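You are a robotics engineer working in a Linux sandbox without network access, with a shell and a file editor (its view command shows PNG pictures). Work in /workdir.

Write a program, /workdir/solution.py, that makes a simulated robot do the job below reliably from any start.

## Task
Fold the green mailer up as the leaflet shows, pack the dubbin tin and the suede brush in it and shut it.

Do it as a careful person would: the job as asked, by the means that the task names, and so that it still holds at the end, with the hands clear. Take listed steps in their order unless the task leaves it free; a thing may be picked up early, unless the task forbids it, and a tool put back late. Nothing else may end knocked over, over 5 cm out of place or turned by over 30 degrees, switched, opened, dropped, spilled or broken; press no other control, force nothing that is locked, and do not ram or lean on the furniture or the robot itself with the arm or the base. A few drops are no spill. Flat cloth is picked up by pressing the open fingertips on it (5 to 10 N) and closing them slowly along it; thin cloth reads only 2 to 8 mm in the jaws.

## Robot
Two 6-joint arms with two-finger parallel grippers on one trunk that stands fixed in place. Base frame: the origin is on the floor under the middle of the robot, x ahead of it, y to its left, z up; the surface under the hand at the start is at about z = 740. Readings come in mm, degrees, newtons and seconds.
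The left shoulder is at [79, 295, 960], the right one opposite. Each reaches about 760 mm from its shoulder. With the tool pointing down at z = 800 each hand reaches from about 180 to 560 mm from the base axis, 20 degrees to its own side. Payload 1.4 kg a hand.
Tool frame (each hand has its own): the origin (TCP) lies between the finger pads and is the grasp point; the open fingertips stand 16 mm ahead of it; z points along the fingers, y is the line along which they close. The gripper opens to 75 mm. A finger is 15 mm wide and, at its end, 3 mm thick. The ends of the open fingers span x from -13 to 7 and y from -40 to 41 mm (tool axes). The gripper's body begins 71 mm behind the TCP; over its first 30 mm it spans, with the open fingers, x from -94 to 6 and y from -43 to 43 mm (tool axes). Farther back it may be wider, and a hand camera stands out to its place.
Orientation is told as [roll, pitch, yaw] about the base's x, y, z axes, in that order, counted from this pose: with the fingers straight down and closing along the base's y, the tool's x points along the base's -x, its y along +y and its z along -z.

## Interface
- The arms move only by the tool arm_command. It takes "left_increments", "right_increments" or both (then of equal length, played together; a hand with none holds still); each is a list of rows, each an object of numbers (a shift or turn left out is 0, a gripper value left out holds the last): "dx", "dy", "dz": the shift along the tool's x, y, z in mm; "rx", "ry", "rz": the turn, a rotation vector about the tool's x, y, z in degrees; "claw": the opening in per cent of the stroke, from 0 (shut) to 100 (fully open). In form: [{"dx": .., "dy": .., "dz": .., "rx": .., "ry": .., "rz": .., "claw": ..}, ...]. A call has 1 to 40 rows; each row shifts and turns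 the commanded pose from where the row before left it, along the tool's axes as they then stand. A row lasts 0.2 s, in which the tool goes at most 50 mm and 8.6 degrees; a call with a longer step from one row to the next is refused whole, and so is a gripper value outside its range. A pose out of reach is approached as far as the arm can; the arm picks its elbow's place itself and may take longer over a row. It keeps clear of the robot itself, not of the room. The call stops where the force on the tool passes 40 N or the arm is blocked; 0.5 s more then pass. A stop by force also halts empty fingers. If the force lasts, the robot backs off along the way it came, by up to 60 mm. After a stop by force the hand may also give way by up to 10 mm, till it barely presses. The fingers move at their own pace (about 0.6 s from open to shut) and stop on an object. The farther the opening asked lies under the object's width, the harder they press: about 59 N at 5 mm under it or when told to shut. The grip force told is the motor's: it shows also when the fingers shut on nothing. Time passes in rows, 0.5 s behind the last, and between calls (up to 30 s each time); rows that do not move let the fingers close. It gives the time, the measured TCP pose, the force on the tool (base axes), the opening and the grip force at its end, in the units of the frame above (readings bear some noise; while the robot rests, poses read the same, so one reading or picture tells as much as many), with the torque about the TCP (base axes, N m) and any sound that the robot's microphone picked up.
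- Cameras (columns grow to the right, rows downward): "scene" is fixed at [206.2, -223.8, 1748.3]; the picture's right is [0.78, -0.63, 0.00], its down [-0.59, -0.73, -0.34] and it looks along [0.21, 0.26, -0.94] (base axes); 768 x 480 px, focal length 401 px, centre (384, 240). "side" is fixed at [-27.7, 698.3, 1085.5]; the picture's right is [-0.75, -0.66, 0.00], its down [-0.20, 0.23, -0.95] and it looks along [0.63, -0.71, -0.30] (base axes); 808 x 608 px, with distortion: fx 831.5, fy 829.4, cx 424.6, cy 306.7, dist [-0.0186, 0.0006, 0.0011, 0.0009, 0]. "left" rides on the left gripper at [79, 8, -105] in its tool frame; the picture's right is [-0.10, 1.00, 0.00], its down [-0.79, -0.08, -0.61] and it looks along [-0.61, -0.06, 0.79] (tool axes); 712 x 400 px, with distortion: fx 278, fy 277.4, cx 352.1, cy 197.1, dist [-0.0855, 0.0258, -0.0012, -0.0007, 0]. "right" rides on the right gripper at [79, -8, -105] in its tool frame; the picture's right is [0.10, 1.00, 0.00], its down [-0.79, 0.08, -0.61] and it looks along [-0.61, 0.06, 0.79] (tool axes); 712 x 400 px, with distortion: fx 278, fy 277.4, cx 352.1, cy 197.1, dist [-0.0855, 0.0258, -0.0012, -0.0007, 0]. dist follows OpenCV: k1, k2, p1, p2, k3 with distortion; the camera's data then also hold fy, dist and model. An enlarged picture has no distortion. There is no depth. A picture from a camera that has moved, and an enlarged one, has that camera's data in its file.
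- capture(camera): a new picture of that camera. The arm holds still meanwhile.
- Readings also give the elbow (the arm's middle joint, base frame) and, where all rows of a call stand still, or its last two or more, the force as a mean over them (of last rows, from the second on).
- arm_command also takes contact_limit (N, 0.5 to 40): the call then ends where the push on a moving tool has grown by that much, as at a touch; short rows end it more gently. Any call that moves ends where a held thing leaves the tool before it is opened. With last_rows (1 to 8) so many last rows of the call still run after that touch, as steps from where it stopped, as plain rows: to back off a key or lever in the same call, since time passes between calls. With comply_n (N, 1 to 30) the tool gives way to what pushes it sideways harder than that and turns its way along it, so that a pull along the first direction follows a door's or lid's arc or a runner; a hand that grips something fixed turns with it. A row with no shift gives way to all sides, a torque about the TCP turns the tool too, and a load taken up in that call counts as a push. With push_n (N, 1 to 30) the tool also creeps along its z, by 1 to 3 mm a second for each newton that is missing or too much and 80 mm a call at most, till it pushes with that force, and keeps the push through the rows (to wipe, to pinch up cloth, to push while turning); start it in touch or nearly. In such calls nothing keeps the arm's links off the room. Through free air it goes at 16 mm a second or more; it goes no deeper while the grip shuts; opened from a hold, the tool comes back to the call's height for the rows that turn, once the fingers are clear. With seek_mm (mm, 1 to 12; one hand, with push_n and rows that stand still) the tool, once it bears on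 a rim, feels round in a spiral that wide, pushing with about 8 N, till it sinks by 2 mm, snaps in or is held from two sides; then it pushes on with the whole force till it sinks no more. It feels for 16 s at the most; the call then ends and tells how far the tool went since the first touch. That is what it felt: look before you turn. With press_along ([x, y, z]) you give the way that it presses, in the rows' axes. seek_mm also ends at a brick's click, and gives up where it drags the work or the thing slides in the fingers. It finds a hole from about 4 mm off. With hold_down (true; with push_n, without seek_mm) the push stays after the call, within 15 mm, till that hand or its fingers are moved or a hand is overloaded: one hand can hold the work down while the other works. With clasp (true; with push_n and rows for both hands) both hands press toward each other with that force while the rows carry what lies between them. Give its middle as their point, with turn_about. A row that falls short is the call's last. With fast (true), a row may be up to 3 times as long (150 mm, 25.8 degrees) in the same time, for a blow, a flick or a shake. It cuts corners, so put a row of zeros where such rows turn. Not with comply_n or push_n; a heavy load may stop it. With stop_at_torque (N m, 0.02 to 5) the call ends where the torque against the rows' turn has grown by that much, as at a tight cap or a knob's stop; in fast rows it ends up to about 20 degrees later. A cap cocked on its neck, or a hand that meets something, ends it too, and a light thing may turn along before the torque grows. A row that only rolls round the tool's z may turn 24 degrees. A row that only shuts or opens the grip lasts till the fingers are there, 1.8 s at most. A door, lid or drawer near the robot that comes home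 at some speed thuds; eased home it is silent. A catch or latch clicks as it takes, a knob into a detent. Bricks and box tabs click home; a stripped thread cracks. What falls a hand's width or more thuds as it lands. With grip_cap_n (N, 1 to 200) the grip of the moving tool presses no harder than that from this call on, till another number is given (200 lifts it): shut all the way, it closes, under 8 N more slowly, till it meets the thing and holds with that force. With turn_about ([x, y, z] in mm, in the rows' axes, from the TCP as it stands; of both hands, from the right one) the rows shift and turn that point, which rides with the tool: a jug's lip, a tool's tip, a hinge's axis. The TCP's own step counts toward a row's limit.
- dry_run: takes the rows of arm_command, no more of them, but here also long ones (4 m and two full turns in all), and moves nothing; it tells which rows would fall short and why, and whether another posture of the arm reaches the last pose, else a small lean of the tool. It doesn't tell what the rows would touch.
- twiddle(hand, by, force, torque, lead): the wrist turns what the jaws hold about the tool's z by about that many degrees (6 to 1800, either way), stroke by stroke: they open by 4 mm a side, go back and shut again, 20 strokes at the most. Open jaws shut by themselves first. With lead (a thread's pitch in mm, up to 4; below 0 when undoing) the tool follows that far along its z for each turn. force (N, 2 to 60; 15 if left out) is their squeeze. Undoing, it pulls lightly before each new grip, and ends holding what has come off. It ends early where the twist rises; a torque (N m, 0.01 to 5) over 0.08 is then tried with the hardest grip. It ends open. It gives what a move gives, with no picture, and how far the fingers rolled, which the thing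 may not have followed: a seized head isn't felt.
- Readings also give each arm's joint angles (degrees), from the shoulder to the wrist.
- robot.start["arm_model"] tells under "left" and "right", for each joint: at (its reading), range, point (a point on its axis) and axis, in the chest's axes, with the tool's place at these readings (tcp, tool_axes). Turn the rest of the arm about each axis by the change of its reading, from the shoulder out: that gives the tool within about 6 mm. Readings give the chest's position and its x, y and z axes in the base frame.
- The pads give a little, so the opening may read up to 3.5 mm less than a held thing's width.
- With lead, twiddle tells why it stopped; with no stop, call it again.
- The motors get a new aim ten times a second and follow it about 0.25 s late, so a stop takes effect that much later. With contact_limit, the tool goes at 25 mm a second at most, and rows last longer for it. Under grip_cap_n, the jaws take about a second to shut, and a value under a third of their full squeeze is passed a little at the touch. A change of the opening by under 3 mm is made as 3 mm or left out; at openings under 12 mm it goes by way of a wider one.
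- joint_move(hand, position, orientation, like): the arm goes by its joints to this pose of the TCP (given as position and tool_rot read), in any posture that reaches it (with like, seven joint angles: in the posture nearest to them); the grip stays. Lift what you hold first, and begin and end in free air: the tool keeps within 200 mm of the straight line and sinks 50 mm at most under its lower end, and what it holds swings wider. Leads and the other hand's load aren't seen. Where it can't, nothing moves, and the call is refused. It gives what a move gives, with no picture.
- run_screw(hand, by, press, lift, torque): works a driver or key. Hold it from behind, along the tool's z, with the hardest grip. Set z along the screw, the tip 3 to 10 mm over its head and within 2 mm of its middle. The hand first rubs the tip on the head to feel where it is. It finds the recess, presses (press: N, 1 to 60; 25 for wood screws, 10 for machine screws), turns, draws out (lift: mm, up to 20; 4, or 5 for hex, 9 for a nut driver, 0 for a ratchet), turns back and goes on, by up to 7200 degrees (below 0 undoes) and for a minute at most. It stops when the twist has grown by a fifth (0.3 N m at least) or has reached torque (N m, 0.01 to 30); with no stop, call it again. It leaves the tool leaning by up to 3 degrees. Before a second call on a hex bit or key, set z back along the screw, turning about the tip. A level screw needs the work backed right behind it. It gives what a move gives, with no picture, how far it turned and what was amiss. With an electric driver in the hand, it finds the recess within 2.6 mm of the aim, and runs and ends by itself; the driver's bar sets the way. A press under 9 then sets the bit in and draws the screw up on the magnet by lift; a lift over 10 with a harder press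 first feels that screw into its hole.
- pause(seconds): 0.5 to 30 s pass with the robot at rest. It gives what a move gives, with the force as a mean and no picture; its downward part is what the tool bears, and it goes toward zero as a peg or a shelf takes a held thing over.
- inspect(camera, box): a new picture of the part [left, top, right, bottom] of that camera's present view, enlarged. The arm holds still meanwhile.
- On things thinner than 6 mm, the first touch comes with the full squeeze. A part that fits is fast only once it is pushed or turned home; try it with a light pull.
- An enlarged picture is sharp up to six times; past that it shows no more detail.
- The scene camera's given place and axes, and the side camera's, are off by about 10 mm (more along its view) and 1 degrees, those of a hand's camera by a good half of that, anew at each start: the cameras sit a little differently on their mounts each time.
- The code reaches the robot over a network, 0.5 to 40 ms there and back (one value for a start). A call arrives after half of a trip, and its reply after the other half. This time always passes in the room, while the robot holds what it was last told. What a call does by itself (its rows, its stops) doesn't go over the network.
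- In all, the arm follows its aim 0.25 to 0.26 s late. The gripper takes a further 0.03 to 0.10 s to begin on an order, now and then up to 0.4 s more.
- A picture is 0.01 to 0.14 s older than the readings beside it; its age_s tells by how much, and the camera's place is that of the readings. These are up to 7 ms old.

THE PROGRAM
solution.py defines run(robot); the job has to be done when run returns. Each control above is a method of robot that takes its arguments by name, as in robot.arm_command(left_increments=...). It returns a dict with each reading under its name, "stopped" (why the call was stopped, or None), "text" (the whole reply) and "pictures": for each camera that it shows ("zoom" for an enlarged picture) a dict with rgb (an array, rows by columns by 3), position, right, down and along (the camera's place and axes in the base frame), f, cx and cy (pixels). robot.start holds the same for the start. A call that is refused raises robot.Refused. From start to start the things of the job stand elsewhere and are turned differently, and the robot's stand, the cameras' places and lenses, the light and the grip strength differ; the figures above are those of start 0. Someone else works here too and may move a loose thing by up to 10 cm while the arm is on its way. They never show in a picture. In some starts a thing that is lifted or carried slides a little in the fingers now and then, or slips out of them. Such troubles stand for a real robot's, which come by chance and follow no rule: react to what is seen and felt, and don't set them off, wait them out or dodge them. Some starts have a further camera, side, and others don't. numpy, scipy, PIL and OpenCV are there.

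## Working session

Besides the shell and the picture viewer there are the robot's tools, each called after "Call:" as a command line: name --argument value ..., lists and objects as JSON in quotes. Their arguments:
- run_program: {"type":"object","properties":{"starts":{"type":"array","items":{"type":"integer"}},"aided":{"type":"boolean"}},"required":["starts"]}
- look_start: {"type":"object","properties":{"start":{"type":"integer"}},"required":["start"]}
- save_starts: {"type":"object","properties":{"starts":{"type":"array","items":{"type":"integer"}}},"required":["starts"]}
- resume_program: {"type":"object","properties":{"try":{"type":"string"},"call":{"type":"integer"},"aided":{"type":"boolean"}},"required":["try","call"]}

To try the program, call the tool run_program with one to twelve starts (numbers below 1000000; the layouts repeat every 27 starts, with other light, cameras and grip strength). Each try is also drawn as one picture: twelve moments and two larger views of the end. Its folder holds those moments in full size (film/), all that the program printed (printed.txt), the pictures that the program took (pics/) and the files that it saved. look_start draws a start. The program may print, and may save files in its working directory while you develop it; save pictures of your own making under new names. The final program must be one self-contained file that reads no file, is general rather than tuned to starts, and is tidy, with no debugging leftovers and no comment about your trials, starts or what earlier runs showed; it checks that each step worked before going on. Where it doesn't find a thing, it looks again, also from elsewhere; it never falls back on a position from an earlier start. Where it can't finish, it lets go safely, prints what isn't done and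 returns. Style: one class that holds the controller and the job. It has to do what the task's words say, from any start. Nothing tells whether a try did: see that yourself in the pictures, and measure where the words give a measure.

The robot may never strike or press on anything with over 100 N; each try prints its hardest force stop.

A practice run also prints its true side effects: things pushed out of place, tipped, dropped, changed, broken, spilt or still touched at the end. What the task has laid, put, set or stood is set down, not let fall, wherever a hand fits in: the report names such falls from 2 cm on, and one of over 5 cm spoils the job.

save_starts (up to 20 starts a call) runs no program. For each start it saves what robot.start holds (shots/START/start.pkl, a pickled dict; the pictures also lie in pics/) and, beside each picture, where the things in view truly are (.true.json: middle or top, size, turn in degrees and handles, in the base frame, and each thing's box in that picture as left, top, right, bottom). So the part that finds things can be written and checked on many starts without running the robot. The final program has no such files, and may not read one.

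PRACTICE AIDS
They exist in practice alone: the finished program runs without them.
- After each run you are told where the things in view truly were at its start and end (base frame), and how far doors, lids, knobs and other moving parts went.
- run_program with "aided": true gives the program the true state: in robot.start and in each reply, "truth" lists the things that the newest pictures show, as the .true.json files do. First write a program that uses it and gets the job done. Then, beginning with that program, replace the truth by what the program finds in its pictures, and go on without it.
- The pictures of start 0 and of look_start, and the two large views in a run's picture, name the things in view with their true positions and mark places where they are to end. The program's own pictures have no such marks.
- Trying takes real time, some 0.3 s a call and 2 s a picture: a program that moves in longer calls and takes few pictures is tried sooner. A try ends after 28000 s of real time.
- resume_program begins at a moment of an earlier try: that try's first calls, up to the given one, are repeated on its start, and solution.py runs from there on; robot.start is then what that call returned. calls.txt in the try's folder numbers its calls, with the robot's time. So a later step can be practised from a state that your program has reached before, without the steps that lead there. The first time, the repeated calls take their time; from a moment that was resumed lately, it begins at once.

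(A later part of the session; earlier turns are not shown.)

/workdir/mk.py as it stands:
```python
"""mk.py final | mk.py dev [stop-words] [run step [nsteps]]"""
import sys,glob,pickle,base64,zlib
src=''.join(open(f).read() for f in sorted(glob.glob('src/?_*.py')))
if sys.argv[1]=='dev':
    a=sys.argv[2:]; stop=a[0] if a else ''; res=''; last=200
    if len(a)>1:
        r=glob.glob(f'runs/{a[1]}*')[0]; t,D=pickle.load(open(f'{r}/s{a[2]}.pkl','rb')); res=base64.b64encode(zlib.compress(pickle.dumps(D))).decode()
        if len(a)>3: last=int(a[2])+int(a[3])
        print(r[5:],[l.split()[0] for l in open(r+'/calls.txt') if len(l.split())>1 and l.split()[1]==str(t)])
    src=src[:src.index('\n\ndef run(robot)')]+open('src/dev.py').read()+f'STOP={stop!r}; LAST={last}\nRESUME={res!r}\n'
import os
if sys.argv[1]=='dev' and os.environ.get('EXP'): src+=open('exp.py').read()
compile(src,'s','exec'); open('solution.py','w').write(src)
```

```bash
cd /workdir && python3 mk.py dev '' && python3 -m py_compile solution.py && wc -l solution.py && cat src/h_job.py
```

```text
1889 solution.py

    # ------------------------------------------------------------ the job

    def place_blank(self):
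        """The next move that brings the flat blank to where its lid points at one hand, if any is needed."""
        angle = wrap(self.berth[2] - self.state[2])
        if abs(angle) > 14:
            astray = self.hub - self.in_room(BLANK_CENTRE)[:2]
            if np.linalg.norm(astray) < 140 and (push := self.plan_push(self.state[POSE], angle)[1]):
                return f"turn the blank by up to {abs(angle) // 30 * 30 + 30:.0f} degrees", self.turn_blank, *push
            poses = [self.state[POSE] + (*(astray + shift), 0) for shift in product(range(-75, 76, 25), repeat=2)]
            worth = np.reshape([self.plan_push(pose, angle)[0] for pose in poses], (7, 7)).clip(-20)
            best = cv2.blur(worth, (3, 3)).ravel() + worth.ravel()
            if worth.flat[best.argmax()] == -20:
                raise LookupError("there is no room to turn the blank")
            return "slide the blank to where it can be turned", self.drag_blank, poses[best.argmax()]
        if not self.at(self.berth, 30, 14):
            return "slide the blank between the hands", self.drag_blank, self.berth
        return None

    def next_wall_step(self):
        """The next step toward standing front and back walls, if any is needed."""
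        front, back, lid = map(self.angle, ("front", "back", "lid"))
        if front < 8 and back < 12 and lid < 10:
            return self.place_blank() or ("lift the tuck flap", self.lift_tuck, self.lead)
        if not self.at(self.berth, 70, 180):
            return "slide the blank back between the hands", self.drag_blank, self.berth
        if front < 6 or back < 12:
            return "break the walls' creases", self.break_creases, self.lead
        fronts, backs = self.tries["raise the front wall"], self.tries["raise the back wall"]
        if back < 55 and front < (81 if fronts < 2 and not backs else 65):
            return "raise the front wall", self.raise_front, self.lead
        if back < (78 if backs < 2 else 65):
            return "raise the back wall", self.raise_back, self.lead
        return None

    def next_side_step(self):
        """The next step toward finished side walls, if any is needed."""
        for side, word in HANDS.items():
            if self.angle("outer", side) < 20 and min(self.angle(f"{end} ear", side) for end in ("front", "back")) < 70:
                return f"fold the {word} ears in", self.fold_ears, side
        for side, word in HANDS.items():
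            outer, flap = self.angle("outer", side), self.flap(side)
            square, stand = f"square the walls for the {word} side", f"raise the {word} wall"
            roll = f"roll the {word} wall in"
            if crease("outer", side) in self.locked:
                continue
            if 2 * outer + flap < 13:
                return f"curl the {word} flap", self.curl_flap, side
            if min(self.angle("front"), self.angle("back")) < 83 and self.tries[square] <= self.tries[roll]:
                return square, self.square_walls, side
            if outer < 25 or flap < 55 and self.tries[stand] < 2 + self.tries[roll]:
                return stand, self.raise_side, side
            return roll, self.roll_wall, side
        return None

    def next_lid_step(self):
        """The next step toward a shut lid, if any is needed."""
        if self.ajar() < 35:
            return ("press the lid home", self.press_lid) if self.gap > 5 or self.ajar() > 14 else None
        for side, word in HANDS.items():
            if self.angle("wing", side) < 88 and not self.tries["turn the box sideways"]:
                if not self.at((*self.desk, -90), 32, 10):
                    return "turn the box to face the robot", self.swing_box, (*self.desk, -90)
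                return f"fold the {word} wing", self.fold_wing, side
        if not self.at((self.desk[0] - 10, 0, 0), *((90, 35) if self.tries["bend the tuck flap"] else (40, 12))):
            return "turn the box sideways", self.swing_box, (self.desk[0] - 10, 0, 0)
        if not self.brush_seated and self.tries["push the brush back"] < 3:
            return "push the brush back", self.seat_brush
        if self.angle("tuck") < 36:
            return "bend the tuck flap", self.bend_tuck
        return "close the lid", self.close_lid

    def next_step(self):
        """What is to be done next: its description, its method and the method's arguments."""
        if not self.things:
            return self.next_lid_step()
        for name in self.things:
            if not self.wall_down(-1) and self.parking(name)[1] > 18 and self.tries[f"set the {name} aside"] < 3:
                return f"set the {name} aside", self.park, name
        if not self.tries["turn the box to face the robot"] and (step := self.next_wall_step()):
            return step
        if not self.at((*self.desk, -90), 32, 10):
            return "turn the box to face the robot", self.swing_box, (*self.desk, -90)
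        name = "brush" if "brush" in self.things else "tin"
        return self.next_side_step() or (f"pack the {name}", self.pack, name)

    def attempt(self, step, *arguments):
        """Run a step, and look at what came of it."""
        try:
            step(*arguments)
        except (RuntimeError, self.robot.Refused) as trouble:
            print(f"{self.goal}: {trouble}")
            self.command = {side: self.reading(side) for side in HANDS}
        if step in (self.close_lid, self.press_lid):
            self.review_lid()
        else:
            self.survey()
        if step == self.pack:
            self.check_packed(*arguments)
        elif step == self.roll_wall:
            self.check_wall(*arguments)
        elif step == self.park:
            self.spot(*arguments)
        elif self.tries[self.goal] > 1:
            for name in self.things:
                self.spot(name)

    def run(self):
        try:
            self.get_bearings()
            while step := self.next_step():
                self.goal = step[0]
                self.tries[self.goal] += 1
                if self.tries[self.goal] > TRIES:
                    raise LookupError(f"{TRIES} tries were not enough")
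                self.attempt(*step[1:])
            print("The mailer is folded, packed and shut.")
        except (LookupError, RuntimeError, self.robot.Refused) as trouble:
            print(f"Not done: could not {self.goal} ({trouble}); the steps after that are left undone.")
            for side in list(self.busy):
                with suppress(RuntimeError, self.robot.Refused):
                    self.retire(side)


def run(robot):
    MailerPacker(robot).run()
```

Call:
run_program --starts '[1,8,10,12,13,15,16,21,23,20,0,25]' --aided true

```text
start 1: the program ran to its end; ended at 1413 s after 829 calls; force stops 1, the hardest at 40 N; side effects: none; picture: runs/091_start1/film.png
truly, at the start (base frame, mm): green mailer middle [440.0, 87.0, 741.0], turned -177.0 degrees; dubbin tin middle [496.0, 318.0, 750.0], turned -97.0 degrees; green mailer inside top [440.0, 83.0, 743.0], turned -177.0 degrees; suede brush middle [582.0, -161.0, 752.0], turned -90.0 degrees; boot stud middle [458.0, -550.0, 870.0], turned -90.0 degrees; scrap tray middle [410.0, -415.0, 752.0], turned -90.0 degrees; worn stud middle [502.0, -550.0, 866.0], turned -90.0 degrees; green mailer tuck flap middle [453.0, -140.0, 741.0], turned to -0.0 degrees (shut 90.0, open 0.0); green mailer right lid wing middle [355.0, -74.0, 741.0], turned to 0.0 degrees (shut 90.0, open 0.0); green mailer right front ear middle [328.0, 157.0, 741.0], turned to -0.0 degrees (shut 90.0, open 0.0); green mailer lid middle [449.0, -67.0, 741.0], turned to -0.0 degrees (shut 90.0, open 0.0)
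truly, at the end (base frame, mm): green mailer middle [439.0, -4.0, 741.0], turned 1.0 degrees; dubbin tin middle [405.0, -1.0, 753.0], turned -9.0 degrees; green mailer inside top [439.0, 0.0, 743.0], turned 1.0 degrees; suede brush middle [459.0, -4.0, 755.0], turned -90.0 degrees; boot stud middle [458.0, -550.0, 870.0], turned -90.0 degrees; scrap tray middle [410.0, -415.0, 752.0], turned -90.0 degrees; worn stud middle [502.0, -550.0, 866.0], turned -90.0 degrees; green mailer front wall middle [441.0, -58.0, 766.0], turned to 89.4 degrees (shut 90.0, open 0.0); green mailer left front ear middle [355.0, -37.0, 765.0], turned to 89.5 degrees (shut 90.0, open 0.0); green mailer tuck flap middle [441.0, -55.0, 765.0], turned to 87.9 degrees (shut 90.0, open 0.0); green mailer back wall middle [438.0, 49.0, 766.0], turned to 91.1 degrees (shut 90.0, open 0.0); green mailer left back ear middle [353.0, 24.0, 764.0], turned to 89.5 degrees (shut 90.0, open 0.0); green mailer left wall top middle [354.0, -6.0, 791.0], turned to 80.8 degrees (shut 90.0, open 0.0); green mailer left lid wing middle [366.0, -6.0, 771.0], turned to 102.0 degrees (shut 90.0, open 0.0); green mailer left outer wall middle [351.0, -6.0, 766.0], turned to 89.5 degrees (shut 90.0, open 0.0); green mailer left inner wall middle [358.0, -6.0, 768.0], turned to 98.3 degrees (shut 90.0, open 0.0)
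truly, parts that move: green mailer tuck flap turns from 90 (shut) to 0 (open) degrees: -0 at the start, -14.1 to 118.5 on the way, 87.9 at the end; green mailer right lid wing turns from 90 (shut) to 0 (open) degrees: 0 at the start, 0 to 172 on the way, 102.1 at the end; green mailer right front ear turns from 90 (shut) to 0 (open) degrees: -0 at the start, -36.2 to 148.1 on the way, 89.5 at the end; green mailer lid turns from 90 (shut) to 0 (open) degrees: -0 at the start, -24 to 91.5 on the way, 91.5 at the end; green mailer front wall turns from 90 (shut) to 0 (open) degrees: 0 at the start, 0 to 148.5 on the way, 89.4 at the end; green mailer right outer wall turns from 90 (shut) to 0 (open) degrees: -0 at the start, -0 to 90.6 on the way, 89.5 at the end; green mailer right wall top turns from 90 (shut) to 0 (open) degrees: 0 at the start, 0 to 99.1 on the way, 80.2 at the end; green mailer right inner wall turns from 90 (shut) to 0 (open) degrees: 0 at the start, 0 to 107.7 on the way, 98.8 at the end

start 8: the program ran to its end; ended at 1372 s after 803 calls; force stops 1, the hardest at 40 N; side effects: none; picture: runs/091_start8/film.png
truly, at the start (base frame, mm): green mailer middle [512.0, 58.0, 741.0], turned 162.0 degrees; dubbin tin middle [473.0, 245.0, 750.0], turned -123.0 degrees; green mailer inside top [511.0, 54.0, 743.0], turned 162.0 degrees; suede brush middle [463.0, -315.0, 752.0], turned 24.0 degrees; green mailer tuck flap middle [444.0, -159.0, 741.0], turned to -0.0 degrees (shut 90.0, open 0.0); green mailer right inner wall middle [352.0, 109.0, 741.0], turned to 0.0 degrees (shut 90.0, open 0.0); green mailer right front ear middle [433.0, 164.0, 741.0], turned to -0.0 degrees (shut 90.0, open 0.0); green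 mailer right lid wing middle [375.0, -62.0, 741.0], turned to 0.0 degrees (shut 90.0, open 0.0); green mailer right wall top middle [378.0, 101.0, 741.0], turned to 0.0 degrees (shut 90.0, open 0.0); green mailer right outer wall middle [405.0, 92.0, 741.0], turned to -0.0 degrees (shut 90.0, open 0.0); green mailer lid middle [466.0, -89.0, 741.0], turned to -0.0 degrees (shut 90.0, open 0.0); green mailer right back ear middle [386.0, 18.0, 741.0], turned to 0.0 degrees (shut 90.0, open 0.0); green mailer back wall middle [489.0, -17.0, 741.0], turned to -0.0 degrees (shut 90.0, open 0.0); green mailer left lid wing middle [555.0, -119.0, 741.0], turned to 0.0 degrees (shut 90.0, open 0.0); green mailer front wall middle [536.0, 132.0, 741.0], turned to 0.0 degrees (shut 90.0, open 0.0); green mailer left back ear middle [592.0, -48.0, 741.0], turned to 0.0 degrees (shut 90.0, open 0.0)
truly, at the end (base frame, mm): green mailer middle [442.0, 13.0, 741.0], turned 5.0 degrees; dubbin tin middle [412.0, 26.0, 753.0], turned -17.0 degrees; green mailer inside top [442.0, 17.0, 743.0], turned 5.0 degrees; suede brush middle [471.0, 19.0, 755.0], turned 95.0 degrees; scrap tray middle [460.0, -515.0, 752.0], turned -90.0 degrees; boot stud middle [508.0, -650.0, 870.0], turned -90.0 degrees; worn stud middle [552.0, -650.0, 866.0], turned -90.0 degrees; green mailer back wall middle [437.0, 66.0, 766.0], turned to 91.1 degrees (shut 90.0, open 0.0); green mailer left back ear middle [355.0, 36.0, 764.0], turned to 89.5 degrees (shut 90.0, open 0.0); green mailer left front ear middle [360.0, -25.0, 765.0], turned to 89.5 degrees (shut 90.0, open 0.0); green mailer front wall middle [447.0, -40.0, 766.0], turned to 89.3 degrees (shut 90.0, open 0.0); green mailer tuck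 flap middle [446.0, -37.0, 765.0], turned to 88.0 degrees (shut 90.0, open 0.0); green mailer left wall top middle [357.0, 6.0, 791.0], turned to 80.0 degrees (shut 90.0, open 0.0); green mailer left lid wing middle [369.0, 7.0, 771.0], turned to 102.4 degrees (shut 90.0, open 0.0); green mailer left inner wall middle [361.0, 6.0, 768.0], turned to 99.1 degrees (shut 90.0, open 0.0); green mailer left outer wall middle [354.0, 6.0, 766.0], turned to 89.5 degrees (shut 90.0, open 0.0)
truly, parts that move: green mailer tuck flap turns from 90 (shut) to 0 (open) degrees: -0 at the start, -15.7 to 115.1 on the way, 88 at the end; green mailer right inner wall turns from 90 (shut) to 0 (open) degrees: 0 at the start, 0 to 111.1 on the way, 98.7 at the end; green mailer right front ear turns from 90 (shut) to 0 (open) degrees: -0 at the start, -31.8 to 158.8 on the way, 89.5 at the end; green mailer right lid wing turns from 90 (shut) to 0 (open) degrees: 0 at the start, -1.1 to 172 on the way, 88.7 at the end; green mailer right wall top turns from 90 (shut) to 0 (open) degrees: 0 at the start, 0 to 93.1 on the way, 80.3 at the end; green mailer right outer wall turns from 90 (shut) to 0 (open) degrees: -0 at the start, -0 to 90.9 on the way, 89.5 at the end; green mailer lid turns from 90 (shut) to 0 (open) degrees: -0 at the start, -22.5 to 91.5 on the way, 91.5 at the end; green mailer right back ear turns from 90 (shut) to 0 (open) degrees: 0 at the start, -21.4 to 139.9 on the way, 89.5 at the end

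start 10: the program ran to its end; ended at 2033 s after 1145 calls; force stops 0; side effects: none; picture: runs/091_start10/film.png
truly, at the start (base frame, mm): green mailer middle [419.0, 41.0, 741.0], turned -50.0 degrees; dubbin tin middle [478.0, 305.0, 750.0], turned -70.0 degrees; green mailer inside top [422.0, 44.0, 743.0], turned -50.0 degrees; suede brush middle [341.0, -263.0, 752.0], turned -125.0 degrees; green mailer front wall middle [360.0, -9.0, 741.0], turned to 0.0 degrees (shut 90.0, open 0.0); green mailer right front ear middle [431.0, -91.0, 741.0], turned to -0.0 degrees (shut 90.0, open 0.0); green mailer right outer wall middle [492.0, -45.0, 741.0], turned to -0.0 degrees (shut 90.0, open 0.0); green mailer left front ear middle [291.0, 74.0, 741.0], turned to -0.0 degrees (shut 90.0, open 0.0); green mailer right wall top middle [510.0, -66.0, 741.0], turned to 0.0 degrees (shut 90.0, open 0.0); green mailer right inner wall middle [528.0, -87.0, 741.0], turned to 0.0 degrees (shut 90.0, open 0.0); green mailer left outer wall middle [346.0, 127.0, 741.0], turned to -0.0 degrees (shut 90.0, open 0.0); green mailer right back ear middle [547.0, 9.0, 741.0], turned to 0.0 degrees (shut 90.0, open 0.0); green mailer back wall middle [479.0, 92.0, 741.0], turned to -0.0 degrees (shut 90.0, open 0.0); green mailer left wall top middle [328.0, 149.0, 741.0], turned to 0.0 degrees (shut 90.0, open 0.0); green mailer left inner wall middle [310.0, 169.0, 741.0], turned to 0.0 degrees (shut 90.0, open 0.0); green mailer left back ear middle [408.0, 173.0, 741.0], turned to 0.0 degrees (shut 90.0, open 0.0)
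truly, at the end (base frame, mm): green mailer middle [443.0, -5.0, 741.0], turned 0.0 degrees; dubbin tin middle [407.0, -10.0, 753.0], turned 14.0 degrees; green mailer inside top [443.0, -1.0, 743.0], turned 0.0 degrees; suede brush middle [464.0, -5.0, 755.0], turned -92.0 degrees; scrap tray middle [410.0, -465.0, 752.0], turned -90.0 degrees; boot stud middle [458.0, -600.0, 870.0], turned -90.0 degrees; worn stud middle [502.0, -600.0, 866.0], turned -90.0 degrees; green mailer front wall middle [444.0, -59.0, 766.0], turned to 89.4 degrees (shut 90.0, open 0.0); green mailer tuck flap middle [444.0, -56.0, 769.0], turned to 90.1 degrees (shut 90.0, open 0.0); green mailer left front ear middle [359.0, -36.0, 765.0], turned to 89.5 degrees (shut 90.0, open 0.0); green mailer back wall middle [443.0, 48.0, 766.0], turned to 90.6 degrees (shut 90.0, open 0.0); green mailer left back ear middle [358.0, 24.0, 764.0], turned to 89.5 degrees (shut 90.0, open 0.0); green mailer left wall top middle [358.0, -6.0, 791.0], turned to 80.5 degrees (shut 90.0, open 0.0); green mailer left lid wing middle [370.0, -6.0, 773.0], turned to 102.1 degrees (shut 90.0, open 0.0); green mailer left outer wall middle [355.0, -6.0, 766.0], turned to 89.5 degrees (shut 90.0, open 0.0); green mailer left inner wall middle [362.0, -6.0, 768.0], turned to 98.5 degrees (shut 90.0, open 0.0)
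truly, parts that move: green mailer front wall turns from 90 (shut) to 0 (open) degrees: 0 at the start, 0 to 146.6 on the way, 89.4 at the end; green mailer right front ear turns from 90 (shut) to 0 (open) degrees: -0 at the start, -27.9 to 159.3 on the way, 89.4 at the end; green mailer right outer wall turns from 90 (shut) to 0 (open) degrees: -0 at the start, -0 to 90.9 on the way, 89.3 at the end; green mailer left front ear turns from 90 (shut) to 0 (open) degrees: -0 at the start, -27.9 to 154.4 on the way, 89.5 at the end; green mailer right wall top turns from 90 (shut) to 0 (open) degrees: 0 at the start, 0 to 88.2 on the way, 86.6 at the end; green mailer right inner wall turns from 90 (shut) to 0 (open) degrees: 0 at the start, 0 to 111.6 on the way, 92.6 at the end; green mailer left outer wall turns from 90 (shut) to 0 (open) degrees: -0 at the start, -0 to 90.6 on the way, 89.5 at the end; green mailer right back ear turns from 90 (shut) to 0 (open) degrees: 0 at the start, -28 to 139.1 on the way, 89.5 at the end

start 12: the program ran to its end; ended at 1434 s after 840 calls; force stops 0; side effects: none; picture: runs/091_start12/film.png
truly, at the start (base frame, mm): green mailer middle [414.0, -31.0, 741.0], turned -26.0 degrees; dubbin tin middle [442.0, 298.0, 750.0], turned -42.0 degrees; green mailer inside top [416.0, -27.0, 743.0], turned -26.0 degrees; suede brush middle [374.0, -230.0, 752.0], turned 81.0 degrees; green mailer front wall middle [381.0, -101.0, 741.0], turned to 0.0 degrees (shut 90.0, open 0.0); green mailer right front ear middle [478.0, -147.0, 741.0], turned to -0.0 degrees (shut 90.0, open 0.0); green mailer left front ear middle [284.0, -53.0, 741.0], turned to -0.0 degrees (shut 90.0, open 0.0); green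 mailer right outer wall middle [516.0, -80.0, 741.0], turned to -0.0 degrees (shut 90.0, open 0.0); green mailer right wall top middle [541.0, -93.0, 741.0], turned to 0.0 degrees (shut 90.0, open 0.0); green mailer left inner wall middle [263.0, 42.0, 741.0], turned to 0.0 degrees (shut 90.0, open 0.0); green mailer left wall top middle [288.0, 30.0, 741.0], turned to 0.0 degrees (shut 90.0, open 0.0); green mailer right inner wall middle [566.0, -104.0, 741.0], turned to 0.0 degrees (shut 90.0, open 0.0); green mailer left back ear middle [351.0, 85.0, 741.0], turned to 0.0 degrees (shut 90.0, open 0.0); green mailer left outer wall middle [313.0, 18.0, 741.0], turned to -0.0 degrees (shut 90.0, open 0.0); green mailer back wall middle [449.0, 39.0, 741.0], turned to -0.0 degrees (shut 90.0, open 0.0); green mailer right back ear middle [545.0, -9.0, 741.0], turned to 0.0 degrees (shut 90.0, open 0.0)
truly, at the end (base frame, mm): green mailer middle [438.0, -3.0, 741.0], turned 8.0 degrees; dubbin tin middle [400.0, 9.0, 753.0], turned 56.0 degrees; green mailer inside top [437.0, 1.0, 743.0], turned 8.0 degrees; suede brush middle [465.0, 5.0, 755.0], turned 98.0 degrees; boot stud middle [458.0, -550.0, 870.0], turned -90.0 degrees; scrap tray middle [410.0, -415.0, 752.0], turned -90.0 degrees; worn stud middle [502.0, -550.0, 866.0], turned -90.0 degrees; green mailer left front ear middle [358.0, -45.0, 765.0], turned to 89.5 degrees (shut 90.0, open 0.0); green mailer front wall middle [445.0, -56.0, 766.0], turned to 89.5 degrees (shut 90.0, open 0.0); green mailer tuck flap middle [445.0, -53.0, 765.0], turned to 87.9 degrees (shut 90.0, open 0.0); green mailer back wall middle [430.0, 50.0, 766.0], turned to 91.1 degrees (shut 90.0, open 0.0); green mailer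 left wall top middle [353.0, -15.0, 791.0], turned to 81.0 degrees (shut 90.0, open 0.0); green mailer left outer wall middle [350.0, -15.0, 766.0], turned to 89.5 degrees (shut 90.0, open 0.0); green mailer left inner wall middle [357.0, -14.0, 768.0], turned to 98.0 degrees (shut 90.0, open 0.0); green mailer left lid wing middle [365.0, -13.0, 771.0], turned to 102.1 degrees (shut 90.0, open 0.0); green mailer left back ear middle [349.0, 15.0, 764.0], turned to 89.5 degrees (shut 90.0, open 0.0)
truly, parts that move: green mailer front wall turns from 90 (shut) to 0 (open) degrees: 0 at the start, 0 to 145.2 on the way, 89.5 at the end; green mailer right front ear turns from 90 (shut) to 0 (open) degrees: -0 at the start, -25.5 to 142.7 on the way, 89.5 at the end; green mailer left front ear turns from 90 (shut) to 0 (open) degrees: -0 at the start, -25.5 to 157.4 on the way, 89.5 at the end; green mailer right outer wall turns from 90 (shut) to 0 (open) degrees: -0 at the start, -0 to 90.6 on the way, 89.5 at the end; green mailer right wall top turns from 90 (shut) to 0 (open) degrees: 0 at the start, 0 to 96.5 on the way, 80 at the end; green mailer left inner wall turns from 90 (shut) to 0 (open) degrees: 0 at the start, 0 to 111 on the way, 98 at the end; green mailer left wall top turns from 90 (shut) to 0 (open) degrees: 0 at the start, 0 to 99 on the way, 81 at the end; green mailer right inner wall turns from 90 (shut) to 0 (open) degrees: 0 at the start, 0 to 110.9 on the way, 99 at the end

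start 13: the program ran to its end; ended at 1186 s after 673 calls; force stops 0; side effects: none; picture: runs/091_start13/film.png
truly, at the start (base frame, mm): green mailer middle [435.0, 10.0, 741.0], turned -22.0 degrees; dubbin tin middle [471.0, 350.0, 750.0], turned 112.0 degrees; green mailer inside top [436.0, 14.0, 743.0], turned -22.0 degrees; suede brush middle [552.0, -140.0, 752.0], turned 55.0 degrees; boot stud middle [508.0, -500.0, 870.0], turned -90.0 degrees; worn stud middle [552.0, -500.0, 866.0], turned -90.0 degrees; scrap tray middle [460.0, -365.0, 752.0], turned -90.0 degrees; green mailer left lid wing middle [406.0, 190.0, 741.0], turned to 0.0 degrees (shut 90.0, open 0.0); green mailer left back ear middle [364.0, 122.0, 741.0], turned to 0.0 degrees (shut 90.0, open 0.0); green mailer tuck flap middle [521.0, 220.0, 741.0], turned to -0.0 degrees (shut 90.0, open 0.0)
truly, at the end (base frame, mm): green mailer middle [449.0, 59.0, 741.0], turned -88.0 degrees; dubbin tin middle [471.0, 350.0, 750.0], turned 112.0 degrees; green mailer inside top [453.0, 59.0, 743.0], turned -88.0 degrees; suede brush middle [597.0, -199.0, 752.0], turned 17.0 degrees; boot stud middle [508.0, -500.0, 870.0], turned -90.0 degrees; scrap tray middle [460.0, -365.0, 752.0], turned -90.0 degrees; worn stud middle [552.0, -500.0, 866.0], turned -90.0 degrees; green mailer left inner wall middle [442.0, 227.0, 742.0], turned to -0.0 degrees (shut 90.0, open 0.0); green mailer left wall top middle [443.0, 200.0, 742.0], turned to -0.0 degrees (shut 90.0, open 0.0); green mailer left lid wing middle [508.0, 156.0, 843.0], turned to 0.0 degrees (shut 90.0, open 0.0); green mailer left front ear middle [413.0, 141.0, 766.0], turned to 94.1 degrees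 (shut 90.0, open 0.0); green mailer left outer wall middle [444.0, 172.0, 742.0], turned to 0.5 degrees (shut 90.0, open 0.0); green mailer left back ear middle [478.0, 148.0, 767.0], turned to 84.6 degrees (shut 90.0, open 0.0); green mailer tuck flap middle [518.0, 62.0, 914.0], turned to 0.7 degrees (shut 90.0, open 0.0); green mailer front wall middle [394.0, 57.0, 766.0], turned to 85.5 degrees (shut 90.0, open 0.0); green mailer right wall top middle [454.0, -59.0, 784.0], turned to 35.7 degrees (shut 90.0, open 0.0)
truly, parts that move: green mailer left lid wing turns from 90 (shut) to 0 (open) degrees: 0 at the start, 0 to 0 on the way, 0 at the end; green mailer left back ear turns from 90 (shut) to 0 (open) degrees: 0 at the start, -20.5 to 144.9 on the way, 84.6 at the end; green mailer tuck flap turns from 90 (shut) to 0 (open) degrees: -0 at the start, -14.7 to 6.4 on the way, 0.7 at the end; green mailer front wall turns from 90 (shut) to 0 (open) degrees: 0 at the start, 0 to 145.1 on the way, 85.5 at the end; green mailer right front ear turns from 90 (shut) to 0 (open) degrees: -0 at the start, -25.1 to 151.7 on the way, 88.5 at the end; green mailer left front ear turns from 90 (shut) to 0 (open) degrees: -0 at the start, -25.1 to 161.9 on the way, 94.1 at the end; green mailer lid turns from 90 (shut) to 0 (open) degrees: -0 at the start, -22 to 45.7 on the way, -0.1 at the end; green mailer left inner wall turns from 90 (shut) to 0 (open) degrees: -0 at the start, -0 to -0 on the way, -0 at the end

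start 15: the program ran to its end; ended at 1510 s after 885 calls; force stops 1, the hardest at 40 N; side effects: none; picture: runs/091_start15/film.png
truly, at the start (base frame, mm): green mailer middle [433.0, -43.0, 741.0], turned -120.0 degrees; dubbin tin middle [546.0, 235.0, 750.0], turned -28.0 degrees; green mailer inside top [436.0, -45.0, 743.0], turned -120.0 degrees; suede brush middle [588.0, -262.0, 752.0], turned 76.0 degrees; boot stud middle [508.0, -600.0, 870.0], turned -90.0 degrees; scrap tray middle [460.0, -465.0, 752.0], turned -90.0 degrees; worn stud middle [552.0, -600.0, 866.0], turned -90.0 degrees; green mailer right inner wall middle [349.0, -189.0, 741.0], turned to 0.0 degrees (shut 90.0, open 0.0); green mailer right wall top middle [363.0, -165.0, 741.0], turned to 0.0 degrees (shut 90.0, open 0.0); green mailer right outer wall middle [377.0, -141.0, 741.0], turned to -0.0 degrees (shut 90.0, open 0.0); green mailer right back ear middle [446.0, -175.0, 741.0], turned to 0.0 degrees (shut 90.0, open 0.0)
truly, at the end (base frame, mm): green mailer middle [422.0, 10.0, 741.0], turned 3.0 degrees; dubbin tin middle [392.0, 12.0, 753.0], turned 71.0 degrees; green mailer inside top [422.0, 14.0, 743.0], turned 3.0 degrees; suede brush middle [452.0, 16.0, 755.0], turned 93.0 degrees; scrap tray middle [460.0, -465.0, 752.0], turned -90.0 degrees; boot stud middle [508.0, -600.0, 870.0], turned -90.0 degrees; worn stud middle [552.0, -600.0, 866.0], turned -90.0 degrees; green mailer back wall middle [419.0, 63.0, 766.0], turned to 91.1 degrees (shut 90.0, open 0.0); green mailer left back ear middle [335.0, 36.0, 764.0], turned to 89.5 degrees (shut 90.0, open 0.0); green mailer front wall middle [424.0, -43.0, 766.0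], turned to 89.3 degrees (shut 90.0, open 0.0); green mailer left front ear middle [338.0, -24.0, 765.0], turned to 89.5 degrees (shut 90.0, open 0.0); green mailer tuck flap middle [424.0, -40.0, 765.0], turned to 87.9 degrees (shut 90.0, open 0.0); green mailer left wall top middle [337.0, 6.0, 791.0], turned to 79.9 degrees (shut 90.0, open 0.0); green mailer left lid wing middle [349.0, 7.0, 771.0], turned to 102.4 degrees (shut 90.0, open 0.0); green mailer left inner wall middle [340.0, 6.0, 768.0], turned to 99.2 degrees (shut 90.0, open 0.0); green mailer lid middle [422.0, 11.0, 788.0], turned to 91.5 degrees (shut 90.0, open 0.0)
truly, parts that move: green mailer right inner wall turns from 90 (shut) to 0 (open) degrees: 0 at the start, 0 to 111.7 on the way, 99.1 at the end; green mailer right wall top turns from 90 (shut) to 0 (open) degrees: 0 at the start, 0 to 98.8 on the way, 79.9 at the end; green mailer right outer wall turns from 90 (shut) to 0 (open) degrees: -0 at the start, -0 to 90.7 on the way, 89.5 at the end; green mailer right back ear turns from 90 (shut) to 0 (open) degrees: 0 at the start, -26.8 to 145 on the way, 89.5 at the end; green mailer right lid wing turns from 90 (shut) to 0 (open) degrees: 0 at the start, 0 to 172 on the way, 88.7 at the end; green mailer right front ear turns from 90 (shut) to 0 (open) degrees: -0 at the start, -35.2 to 159.4 on the way, 89.5 at the end; green mailer back wall turns from 90 (shut) to 0 (open) degrees: -0 at the start, -0.6 to 147.3 on the way, 91.1 at the end; green mailer lid turns from 90 (shut) to 0 (open) degrees: -0 at the start, -22 to 91.5 on the way, 91.5 at the end

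start 16: the program ran to its end; ended at 1479 s after 874 calls; force stops 1, the hardest at 40 N; side effects: none; picture: runs/091_start16/film.png
truly, at the start (base frame, mm): green mailer middle [426.0, -37.0, 741.0], turned -123.0 degrees; dubbin tin middle [502.0, 208.0, 750.0], turned 141.0 degrees; green mailer inside top [430.0, -39.0, 743.0], turned -123.0 degrees; suede brush middle [398.0, -275.0, 752.0], turned -14.0 degrees; green mailer right inner wall middle [335.0, -178.0, 741.0], turned to 0.0 degrees (shut 90.0, open 0.0); green mailer right wall top middle [350.0, -155.0, 741.0], turned to 0.0 degrees (shut 90.0, open 0.0); green mailer right front ear middle [303.0, -86.0, 741.0], turned to -0.0 degrees (shut 90.0, open 0.0); green mailer right outer wall middle [365.0, -131.0, 741.0], turned to -0.0 degrees (shut 90.0, open 0.0); green mailer right back ear middle [432.0, -169.0, 741.0], turned to 0.0 degrees (shut 90.0, open 0.0); green mailer front wall middle [361.0, 6.0, 741.0], turned to 0.0 degrees (shut 90.0, open 0.0); green mailer right lid wing middle [506.0, -201.0, 741.0], turned to 0.0 degrees (shut 90.0, open 0.0); green mailer back wall middle [492.0, -79.0, 741.0], turned to -0.0 degrees (shut 90.0, open 0.0); green mailer lid middle [556.0, -121.0, 741.0], turned to -0.0 degrees (shut 90.0, open 0.0); green mailer left front ear middle [421.0, 96.0, 741.0], turned to -0.0 degrees (shut 90.0, open 0.0); green mailer left outer wall middle [488.0, 58.0, 741.0], turned to -0.0 degrees (shut 90.0, open 0.0); scrap tray middle [410.0, -465.0, 752.0], turned -90.0 degrees
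truly, at the end (base frame, mm): green mailer middle [453.0, -16.0, 741.0], turned 5.0 degrees; dubbin tin middle [420.0, -5.0, 753.0], turned -113.0 degrees; green mailer inside top [453.0, -12.0, 743.0], turned 5.0 degrees; suede brush middle [484.0, -10.0, 755.0], turned 95.0 degrees; scrap tray middle [410.0, -465.0, 752.0], turned -90.0 degrees; boot stud middle [458.0, -600.0, 870.0], turned -90.0 degrees; worn stud middle [502.0, -600.0, 866.0], turned -90.0 degrees; green mailer left front ear middle [371.0, -54.0, 765.0], turned to 89.5 degrees (shut 90.0, open 0.0); green mailer front wall middle [458.0, -70.0, 766.0], turned to 89.4 degrees (shut 90.0, open 0.0); green mailer tuck flap middle [458.0, -67.0, 765.0], turned to 87.9 degrees (shut 90.0, open 0.0); green mailer left wall top middle [369.0, -24.0, 791.0], turned to 80.6 degrees (shut 90.0, open 0.0); green mailer left outer wall middle [365.0, -24.0, 766.0], turned to 89.5 degrees (shut 90.0, open 0.0); green mailer left inner wall middle [372.0, -23.0, 768.0], turned to 98.5 degrees (shut 90.0, open 0.0); green mailer left lid wing middle [380.0, -23.0, 771.0], turned to 102.1 degrees (shut 90.0, open 0.0); green mailer back wall middle [449.0, 36.0, 766.0], turned to 91.1 degrees (shut 90.0, open 0.0); green mailer left back ear middle [366.0, 6.0, 764.0], turned to 89.5 degrees (shut 90.0, open 0.0)
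truly, parts that move: green mailer right inner wall turns from 90 (shut) to 0 (open) degrees: 0 at the start, 0 to 110.9 on the way, 98.5 at the end; green mailer right wall top turns from 90 (shut) to 0 (open) degrees: 0 at the start, 0 to 98.6 on the way, 80.6 at the end; green mailer right front ear turns from 90 (shut) to 0 (open) degrees: -0 at the start, -28.5 to 154 on the way, 89.5 at the end; green mailer right outer wall turns from 90 (shut) to 0 (open) degrees: -0 at the start, -0 to 90.5 on the way, 89.5 at the end; green mailer right back ear turns from 90 (shut) to 0 (open) degrees: 0 at the start, -23 to 148.4 on the way, 89.5 at the end; green mailer front wall turns from 90 (shut) to 0 (open) degrees: 0 at the start, 0 to 146.8 on the way, 89.4 at the end; green mailer right lid wing turns from 90 (shut) to 0 (open) degrees: 0 at the start, -0.3 to 172 on the way, 88.7 at the end; green mailer back wall turns from 90 (shut) to 0 (open) degrees: -0 at the start, -0.4 to 146.1 on the way, 91.1 at the end

start 21: the program ran to its end; ended at 1582 s after 911 calls; force stops 0; side effects: none; picture: runs/091_start21/film.png
truly, at the start (base frame, mm): green mailer middle [450.0, -53.0, 741.0], turned -130.0 degrees; dubbin tin middle [385.0, 248.0, 750.0], turned 51.0 degrees; green mailer inside top [453.0, -56.0, 743.0], turned -130.0 degrees; suede brush middle [494.0, -333.0, 752.0], turned -58.0 degrees; boot stud middle [508.0, -600.0, 870.0], turned -90.0 degrees; scrap tray middle [460.0, -465.0, 752.0], turned -90.0 degrees; worn stud middle [552.0, -600.0, 866.0], turned -90.0 degrees; green mailer right inner wall middle [342.0, -182.0, 741.0], turned to 0.0 degrees (shut 90.0, open 0.0); green mailer right wall top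 middle [360.0, -161.0, 741.0], turned to 0.0 degrees (shut 90.0, open 0.0); green mailer right back ear middle [440.0, -185.0, 741.0], turned to 0.0 degrees (shut 90.0, open 0.0)
truly, at the end (base frame, mm): green mailer middle [442.0, -9.0, 741.0], turned -1.0 degrees; dubbin tin middle [408.0, 9.0, 753.0], turned -161.0 degrees; green mailer inside top [442.0, -5.0, 743.0], turned -1.0 degrees; scrap tray middle [460.0, -465.0, 752.0], turned -90.0 degrees; boot stud middle [508.0, -600.0, 870.0], turned -90.0 degrees; worn stud middle [552.0, -600.0, 866.0], turned -90.0 degrees; green mailer front wall middle [441.0, -62.0, 766.0], turned to 89.3 degrees (shut 90.0, open 0.0); green mailer left front ear middle [356.0, -38.0, 765.0], turned to 89.5 degrees (shut 90.0, open 0.0); green mailer tuck flap middle [441.0, -59.0, 765.0], turned to 87.9 degrees (shut 90.0, open 0.0); green mailer back wall middle [443.0, 44.0, 766.0], turned to 91.1 degrees (shut 90.0, open 0.0); green mailer left back ear middle [357.0, 22.0, 764.0], turned to 89.5 degrees (shut 90.0, open 0.0); green mailer left wall top middle [357.0, -8.0, 791.0], turned to 79.9 degrees (shut 90.0, open 0.0); green mailer left lid wing middle [369.0, -8.0, 771.0], turned to 102.2 degrees (shut 90.0, open 0.0); green mailer left outer wall middle [353.0, -7.0, 766.0], turned to 89.5 degrees (shut 90.0, open 0.0); green mailer left inner wall middle [360.0, -8.0, 768.0], turned to 99.1 degrees (shut 90.0, open 0.0)
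truly, parts that move: green mailer right inner wall turns from 90 (shut) to 0 (open) degrees: 0 at the start, 0 to 111.5 on the way, 100.1 at the end; green mailer right wall top turns from 90 (shut) to 0 (open) degrees: 0 at the start, 0 to 87.3 on the way, 78.9 at the end; green mailer right back ear turns from 90 (shut) to 0 (open) degrees: 0 at the start, -23.6 to 135.3 on the way, 89.5 at the end; green mailer right lid wing turns from 90 (shut) to 0 (open) degrees: 0 at the start, 0 to 172 on the way, 88.7 at the end; green mailer right outer wall turns from 90 (shut) to 0 (open) degrees: -0 at the start, -0 to 90.6 on the way, 89.5 at the end; green mailer right front ear turns from 90 (shut) to 0 (open) degrees: -0 at the start, -27.3 to 154 on the way, 89.5 at the end; green mailer back wall turns from 90 (shut) to 0 (open) degrees: -0 at the start, -0.6 to 146.3 on the way, 91.1 at the end; green mailer lid turns from 90 (shut) to 0 (open) degrees: -0 at the start, -23.8 to 91.5 on the way, 91.5 at the end

start 23: the program ran to its end; ended at 1698 s after 984 calls; force stops 0; side effects: none; picture: runs/091_start23/film.png
truly, at the start (base frame, mm): green mailer middle [437.0, 53.0, 741.0], turned -113.0 degrees; dubbin tin middle [413.0, 266.0, 750.0], turned 80.0 degrees; green mailer inside top [441.0, 51.0, 743.0], turned -113.0 degrees; suede brush middle [481.0, -257.0, 752.0], turned -98.0 degrees; green mailer right inner wall middle [372.0, -102.0, 741.0], turned to 0.0 degrees (shut 90.0, open 0.0); green mailer front wall middle [366.0, 83.0, 741.0], turned to 0.0 degrees (shut 90.0, open 0.0); green mailer right wall top middle [383.0, -77.0, 741.0], turned to 0.0 degrees (shut 90.0, open 0.0); green mailer right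 front ear middle [325.0, -17.0, 741.0], turned to -0.0 degrees (shut 90.0, open 0.0); green mailer right outer wall middle [393.0, -51.0, 741.0], turned to -0.0 degrees (shut 90.0, open 0.0); green mailer left front ear middle [409.0, 182.0, 741.0], turned to -0.0 degrees (shut 90.0, open 0.0); green mailer right back ear middle [466.0, -76.0, 741.0], turned to 0.0 degrees (shut 90.0, open 0.0); green mailer left outer wall middle [481.0, 157.0, 741.0], turned to -0.0 degrees (shut 90.0, open 0.0); green mailer left wall top middle [492.0, 183.0, 741.0], turned to 0.0 degrees (shut 90.0, open 0.0); green mailer left inner wall middle [503.0, 208.0, 741.0], turned to 0.0 degrees (shut 90.0, open 0.0); green mailer back wall middle [509.0, 23.0, 741.0], turned to -0.0 degrees (shut 90.0, open 0.0); green mailer right lid wing middle [544.0, -95.0, 741.0], turned to 0.0 degrees (shut 90.0, open 0.0)
truly, at the end (base frame, mm): green mailer middle [446.0, 2.0, 741.0], turned 1.0 degrees; dubbin tin middle [410.0, 16.0, 753.0], turned -179.0 degrees; green mailer inside top [446.0, 6.0, 743.0], turned 1.0 degrees; suede brush middle [477.0, 6.0, 755.0], turned -89.0 degrees; boot stud middle [458.0, -550.0, 870.0], turned -90.0 degrees; scrap tray middle [410.0, -415.0, 752.0], turned -90.0 degrees; worn stud middle [502.0, -550.0, 866.0], turned -90.0 degrees; green mailer back wall middle [445.0, 55.0, 766.0], turned to 91.1 degrees (shut 90.0, open 0.0); green mailer left back ear middle [360.0, 31.0, 764.0], turned to 89.5 degrees (shut 90.0, open 0.0); green mailer left front ear middle [361.0, -30.0, 765.0], turned to 89.5 degrees (shut 90.0, open 0.0); green mailer front wall middle [446.0, -52.0, 766.0], turned to 89.3 degrees (shut 90.0, open 0.0); green mailer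 tuck flap middle [447.0, -49.0, 765.0], turned to 87.9 degrees (shut 90.0, open 0.0); green mailer left wall top middle [360.0, 1.0, 791.0], turned to 80.0 degrees (shut 90.0, open 0.0)
truly, parts that move: green mailer right inner wall turns from 90 (shut) to 0 (open) degrees: 0 at the start, 0 to 111.1 on the way, 99.2 at the end; green mailer front wall turns from 90 (shut) to 0 (open) degrees: 0 at the start, 0 to 146.9 on the way, 89.3 at the end; green mailer right wall top turns from 90 (shut) to 0 (open) degrees: 0 at the start, -0.1 to 99.1 on the way, 79.8 at the end; green mailer right front ear turns from 90 (shut) to 0 (open) degrees: -0 at the start, -29.1 to 152.9 on the way, 89.5 at the end; green mailer right outer wall turns from 90 (shut) to 0 (open) degrees: -0 at the start, -0 to 90.6 on the way, 89.5 at the end; green mailer left front ear turns from 90 (shut) to 0 (open) degrees: -0 at the start, -29.1 to 156.8 on the way, 89.5 at the end; green mailer right back ear turns from 90 (shut) to 0 (open) degrees: 0 at the start, -27.8 to 148.1 on the way, 89.5 at the end; green mailer left outer wall turns from 90 (shut) to 0 (open) degrees: -0 at the start, -0 to 90.6 on the way, 89.5 at the end

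start 20: the program ran to its end; ended at 1703 s after 972 calls; force stops 0; side effects: none; picture: runs/091_start20/film.png
truly, at the start (base frame, mm): green mailer middle [483.0, 79.0, 741.0], turned -71.0 degrees; dubbin tin middle [496.0, 295.0, 750.0], turned -64.0 degrees; green mailer inside top [487.0, 80.0, 743.0], turned -71.0 degrees; suede brush middle [718.0, -239.0, 752.0], turned -62.0 degrees; boot stud middle [558.0, -600.0, 870.0], turned -90.0 degrees; scrap tray middle [510.0, -465.0, 752.0], turned -90.0 degrees; worn stud middle [602.0, -600.0, 866.0], turned -90.0 degrees; green mailer left inner wall middle [429.0, 238.0, 741.0], turned to 0.0 degrees (shut 90.0, open 0.0); green mailer left wall top middle [437.0, 212.0, 741.0], turned to 0.0 degrees (shut 90.0, open 0.0)
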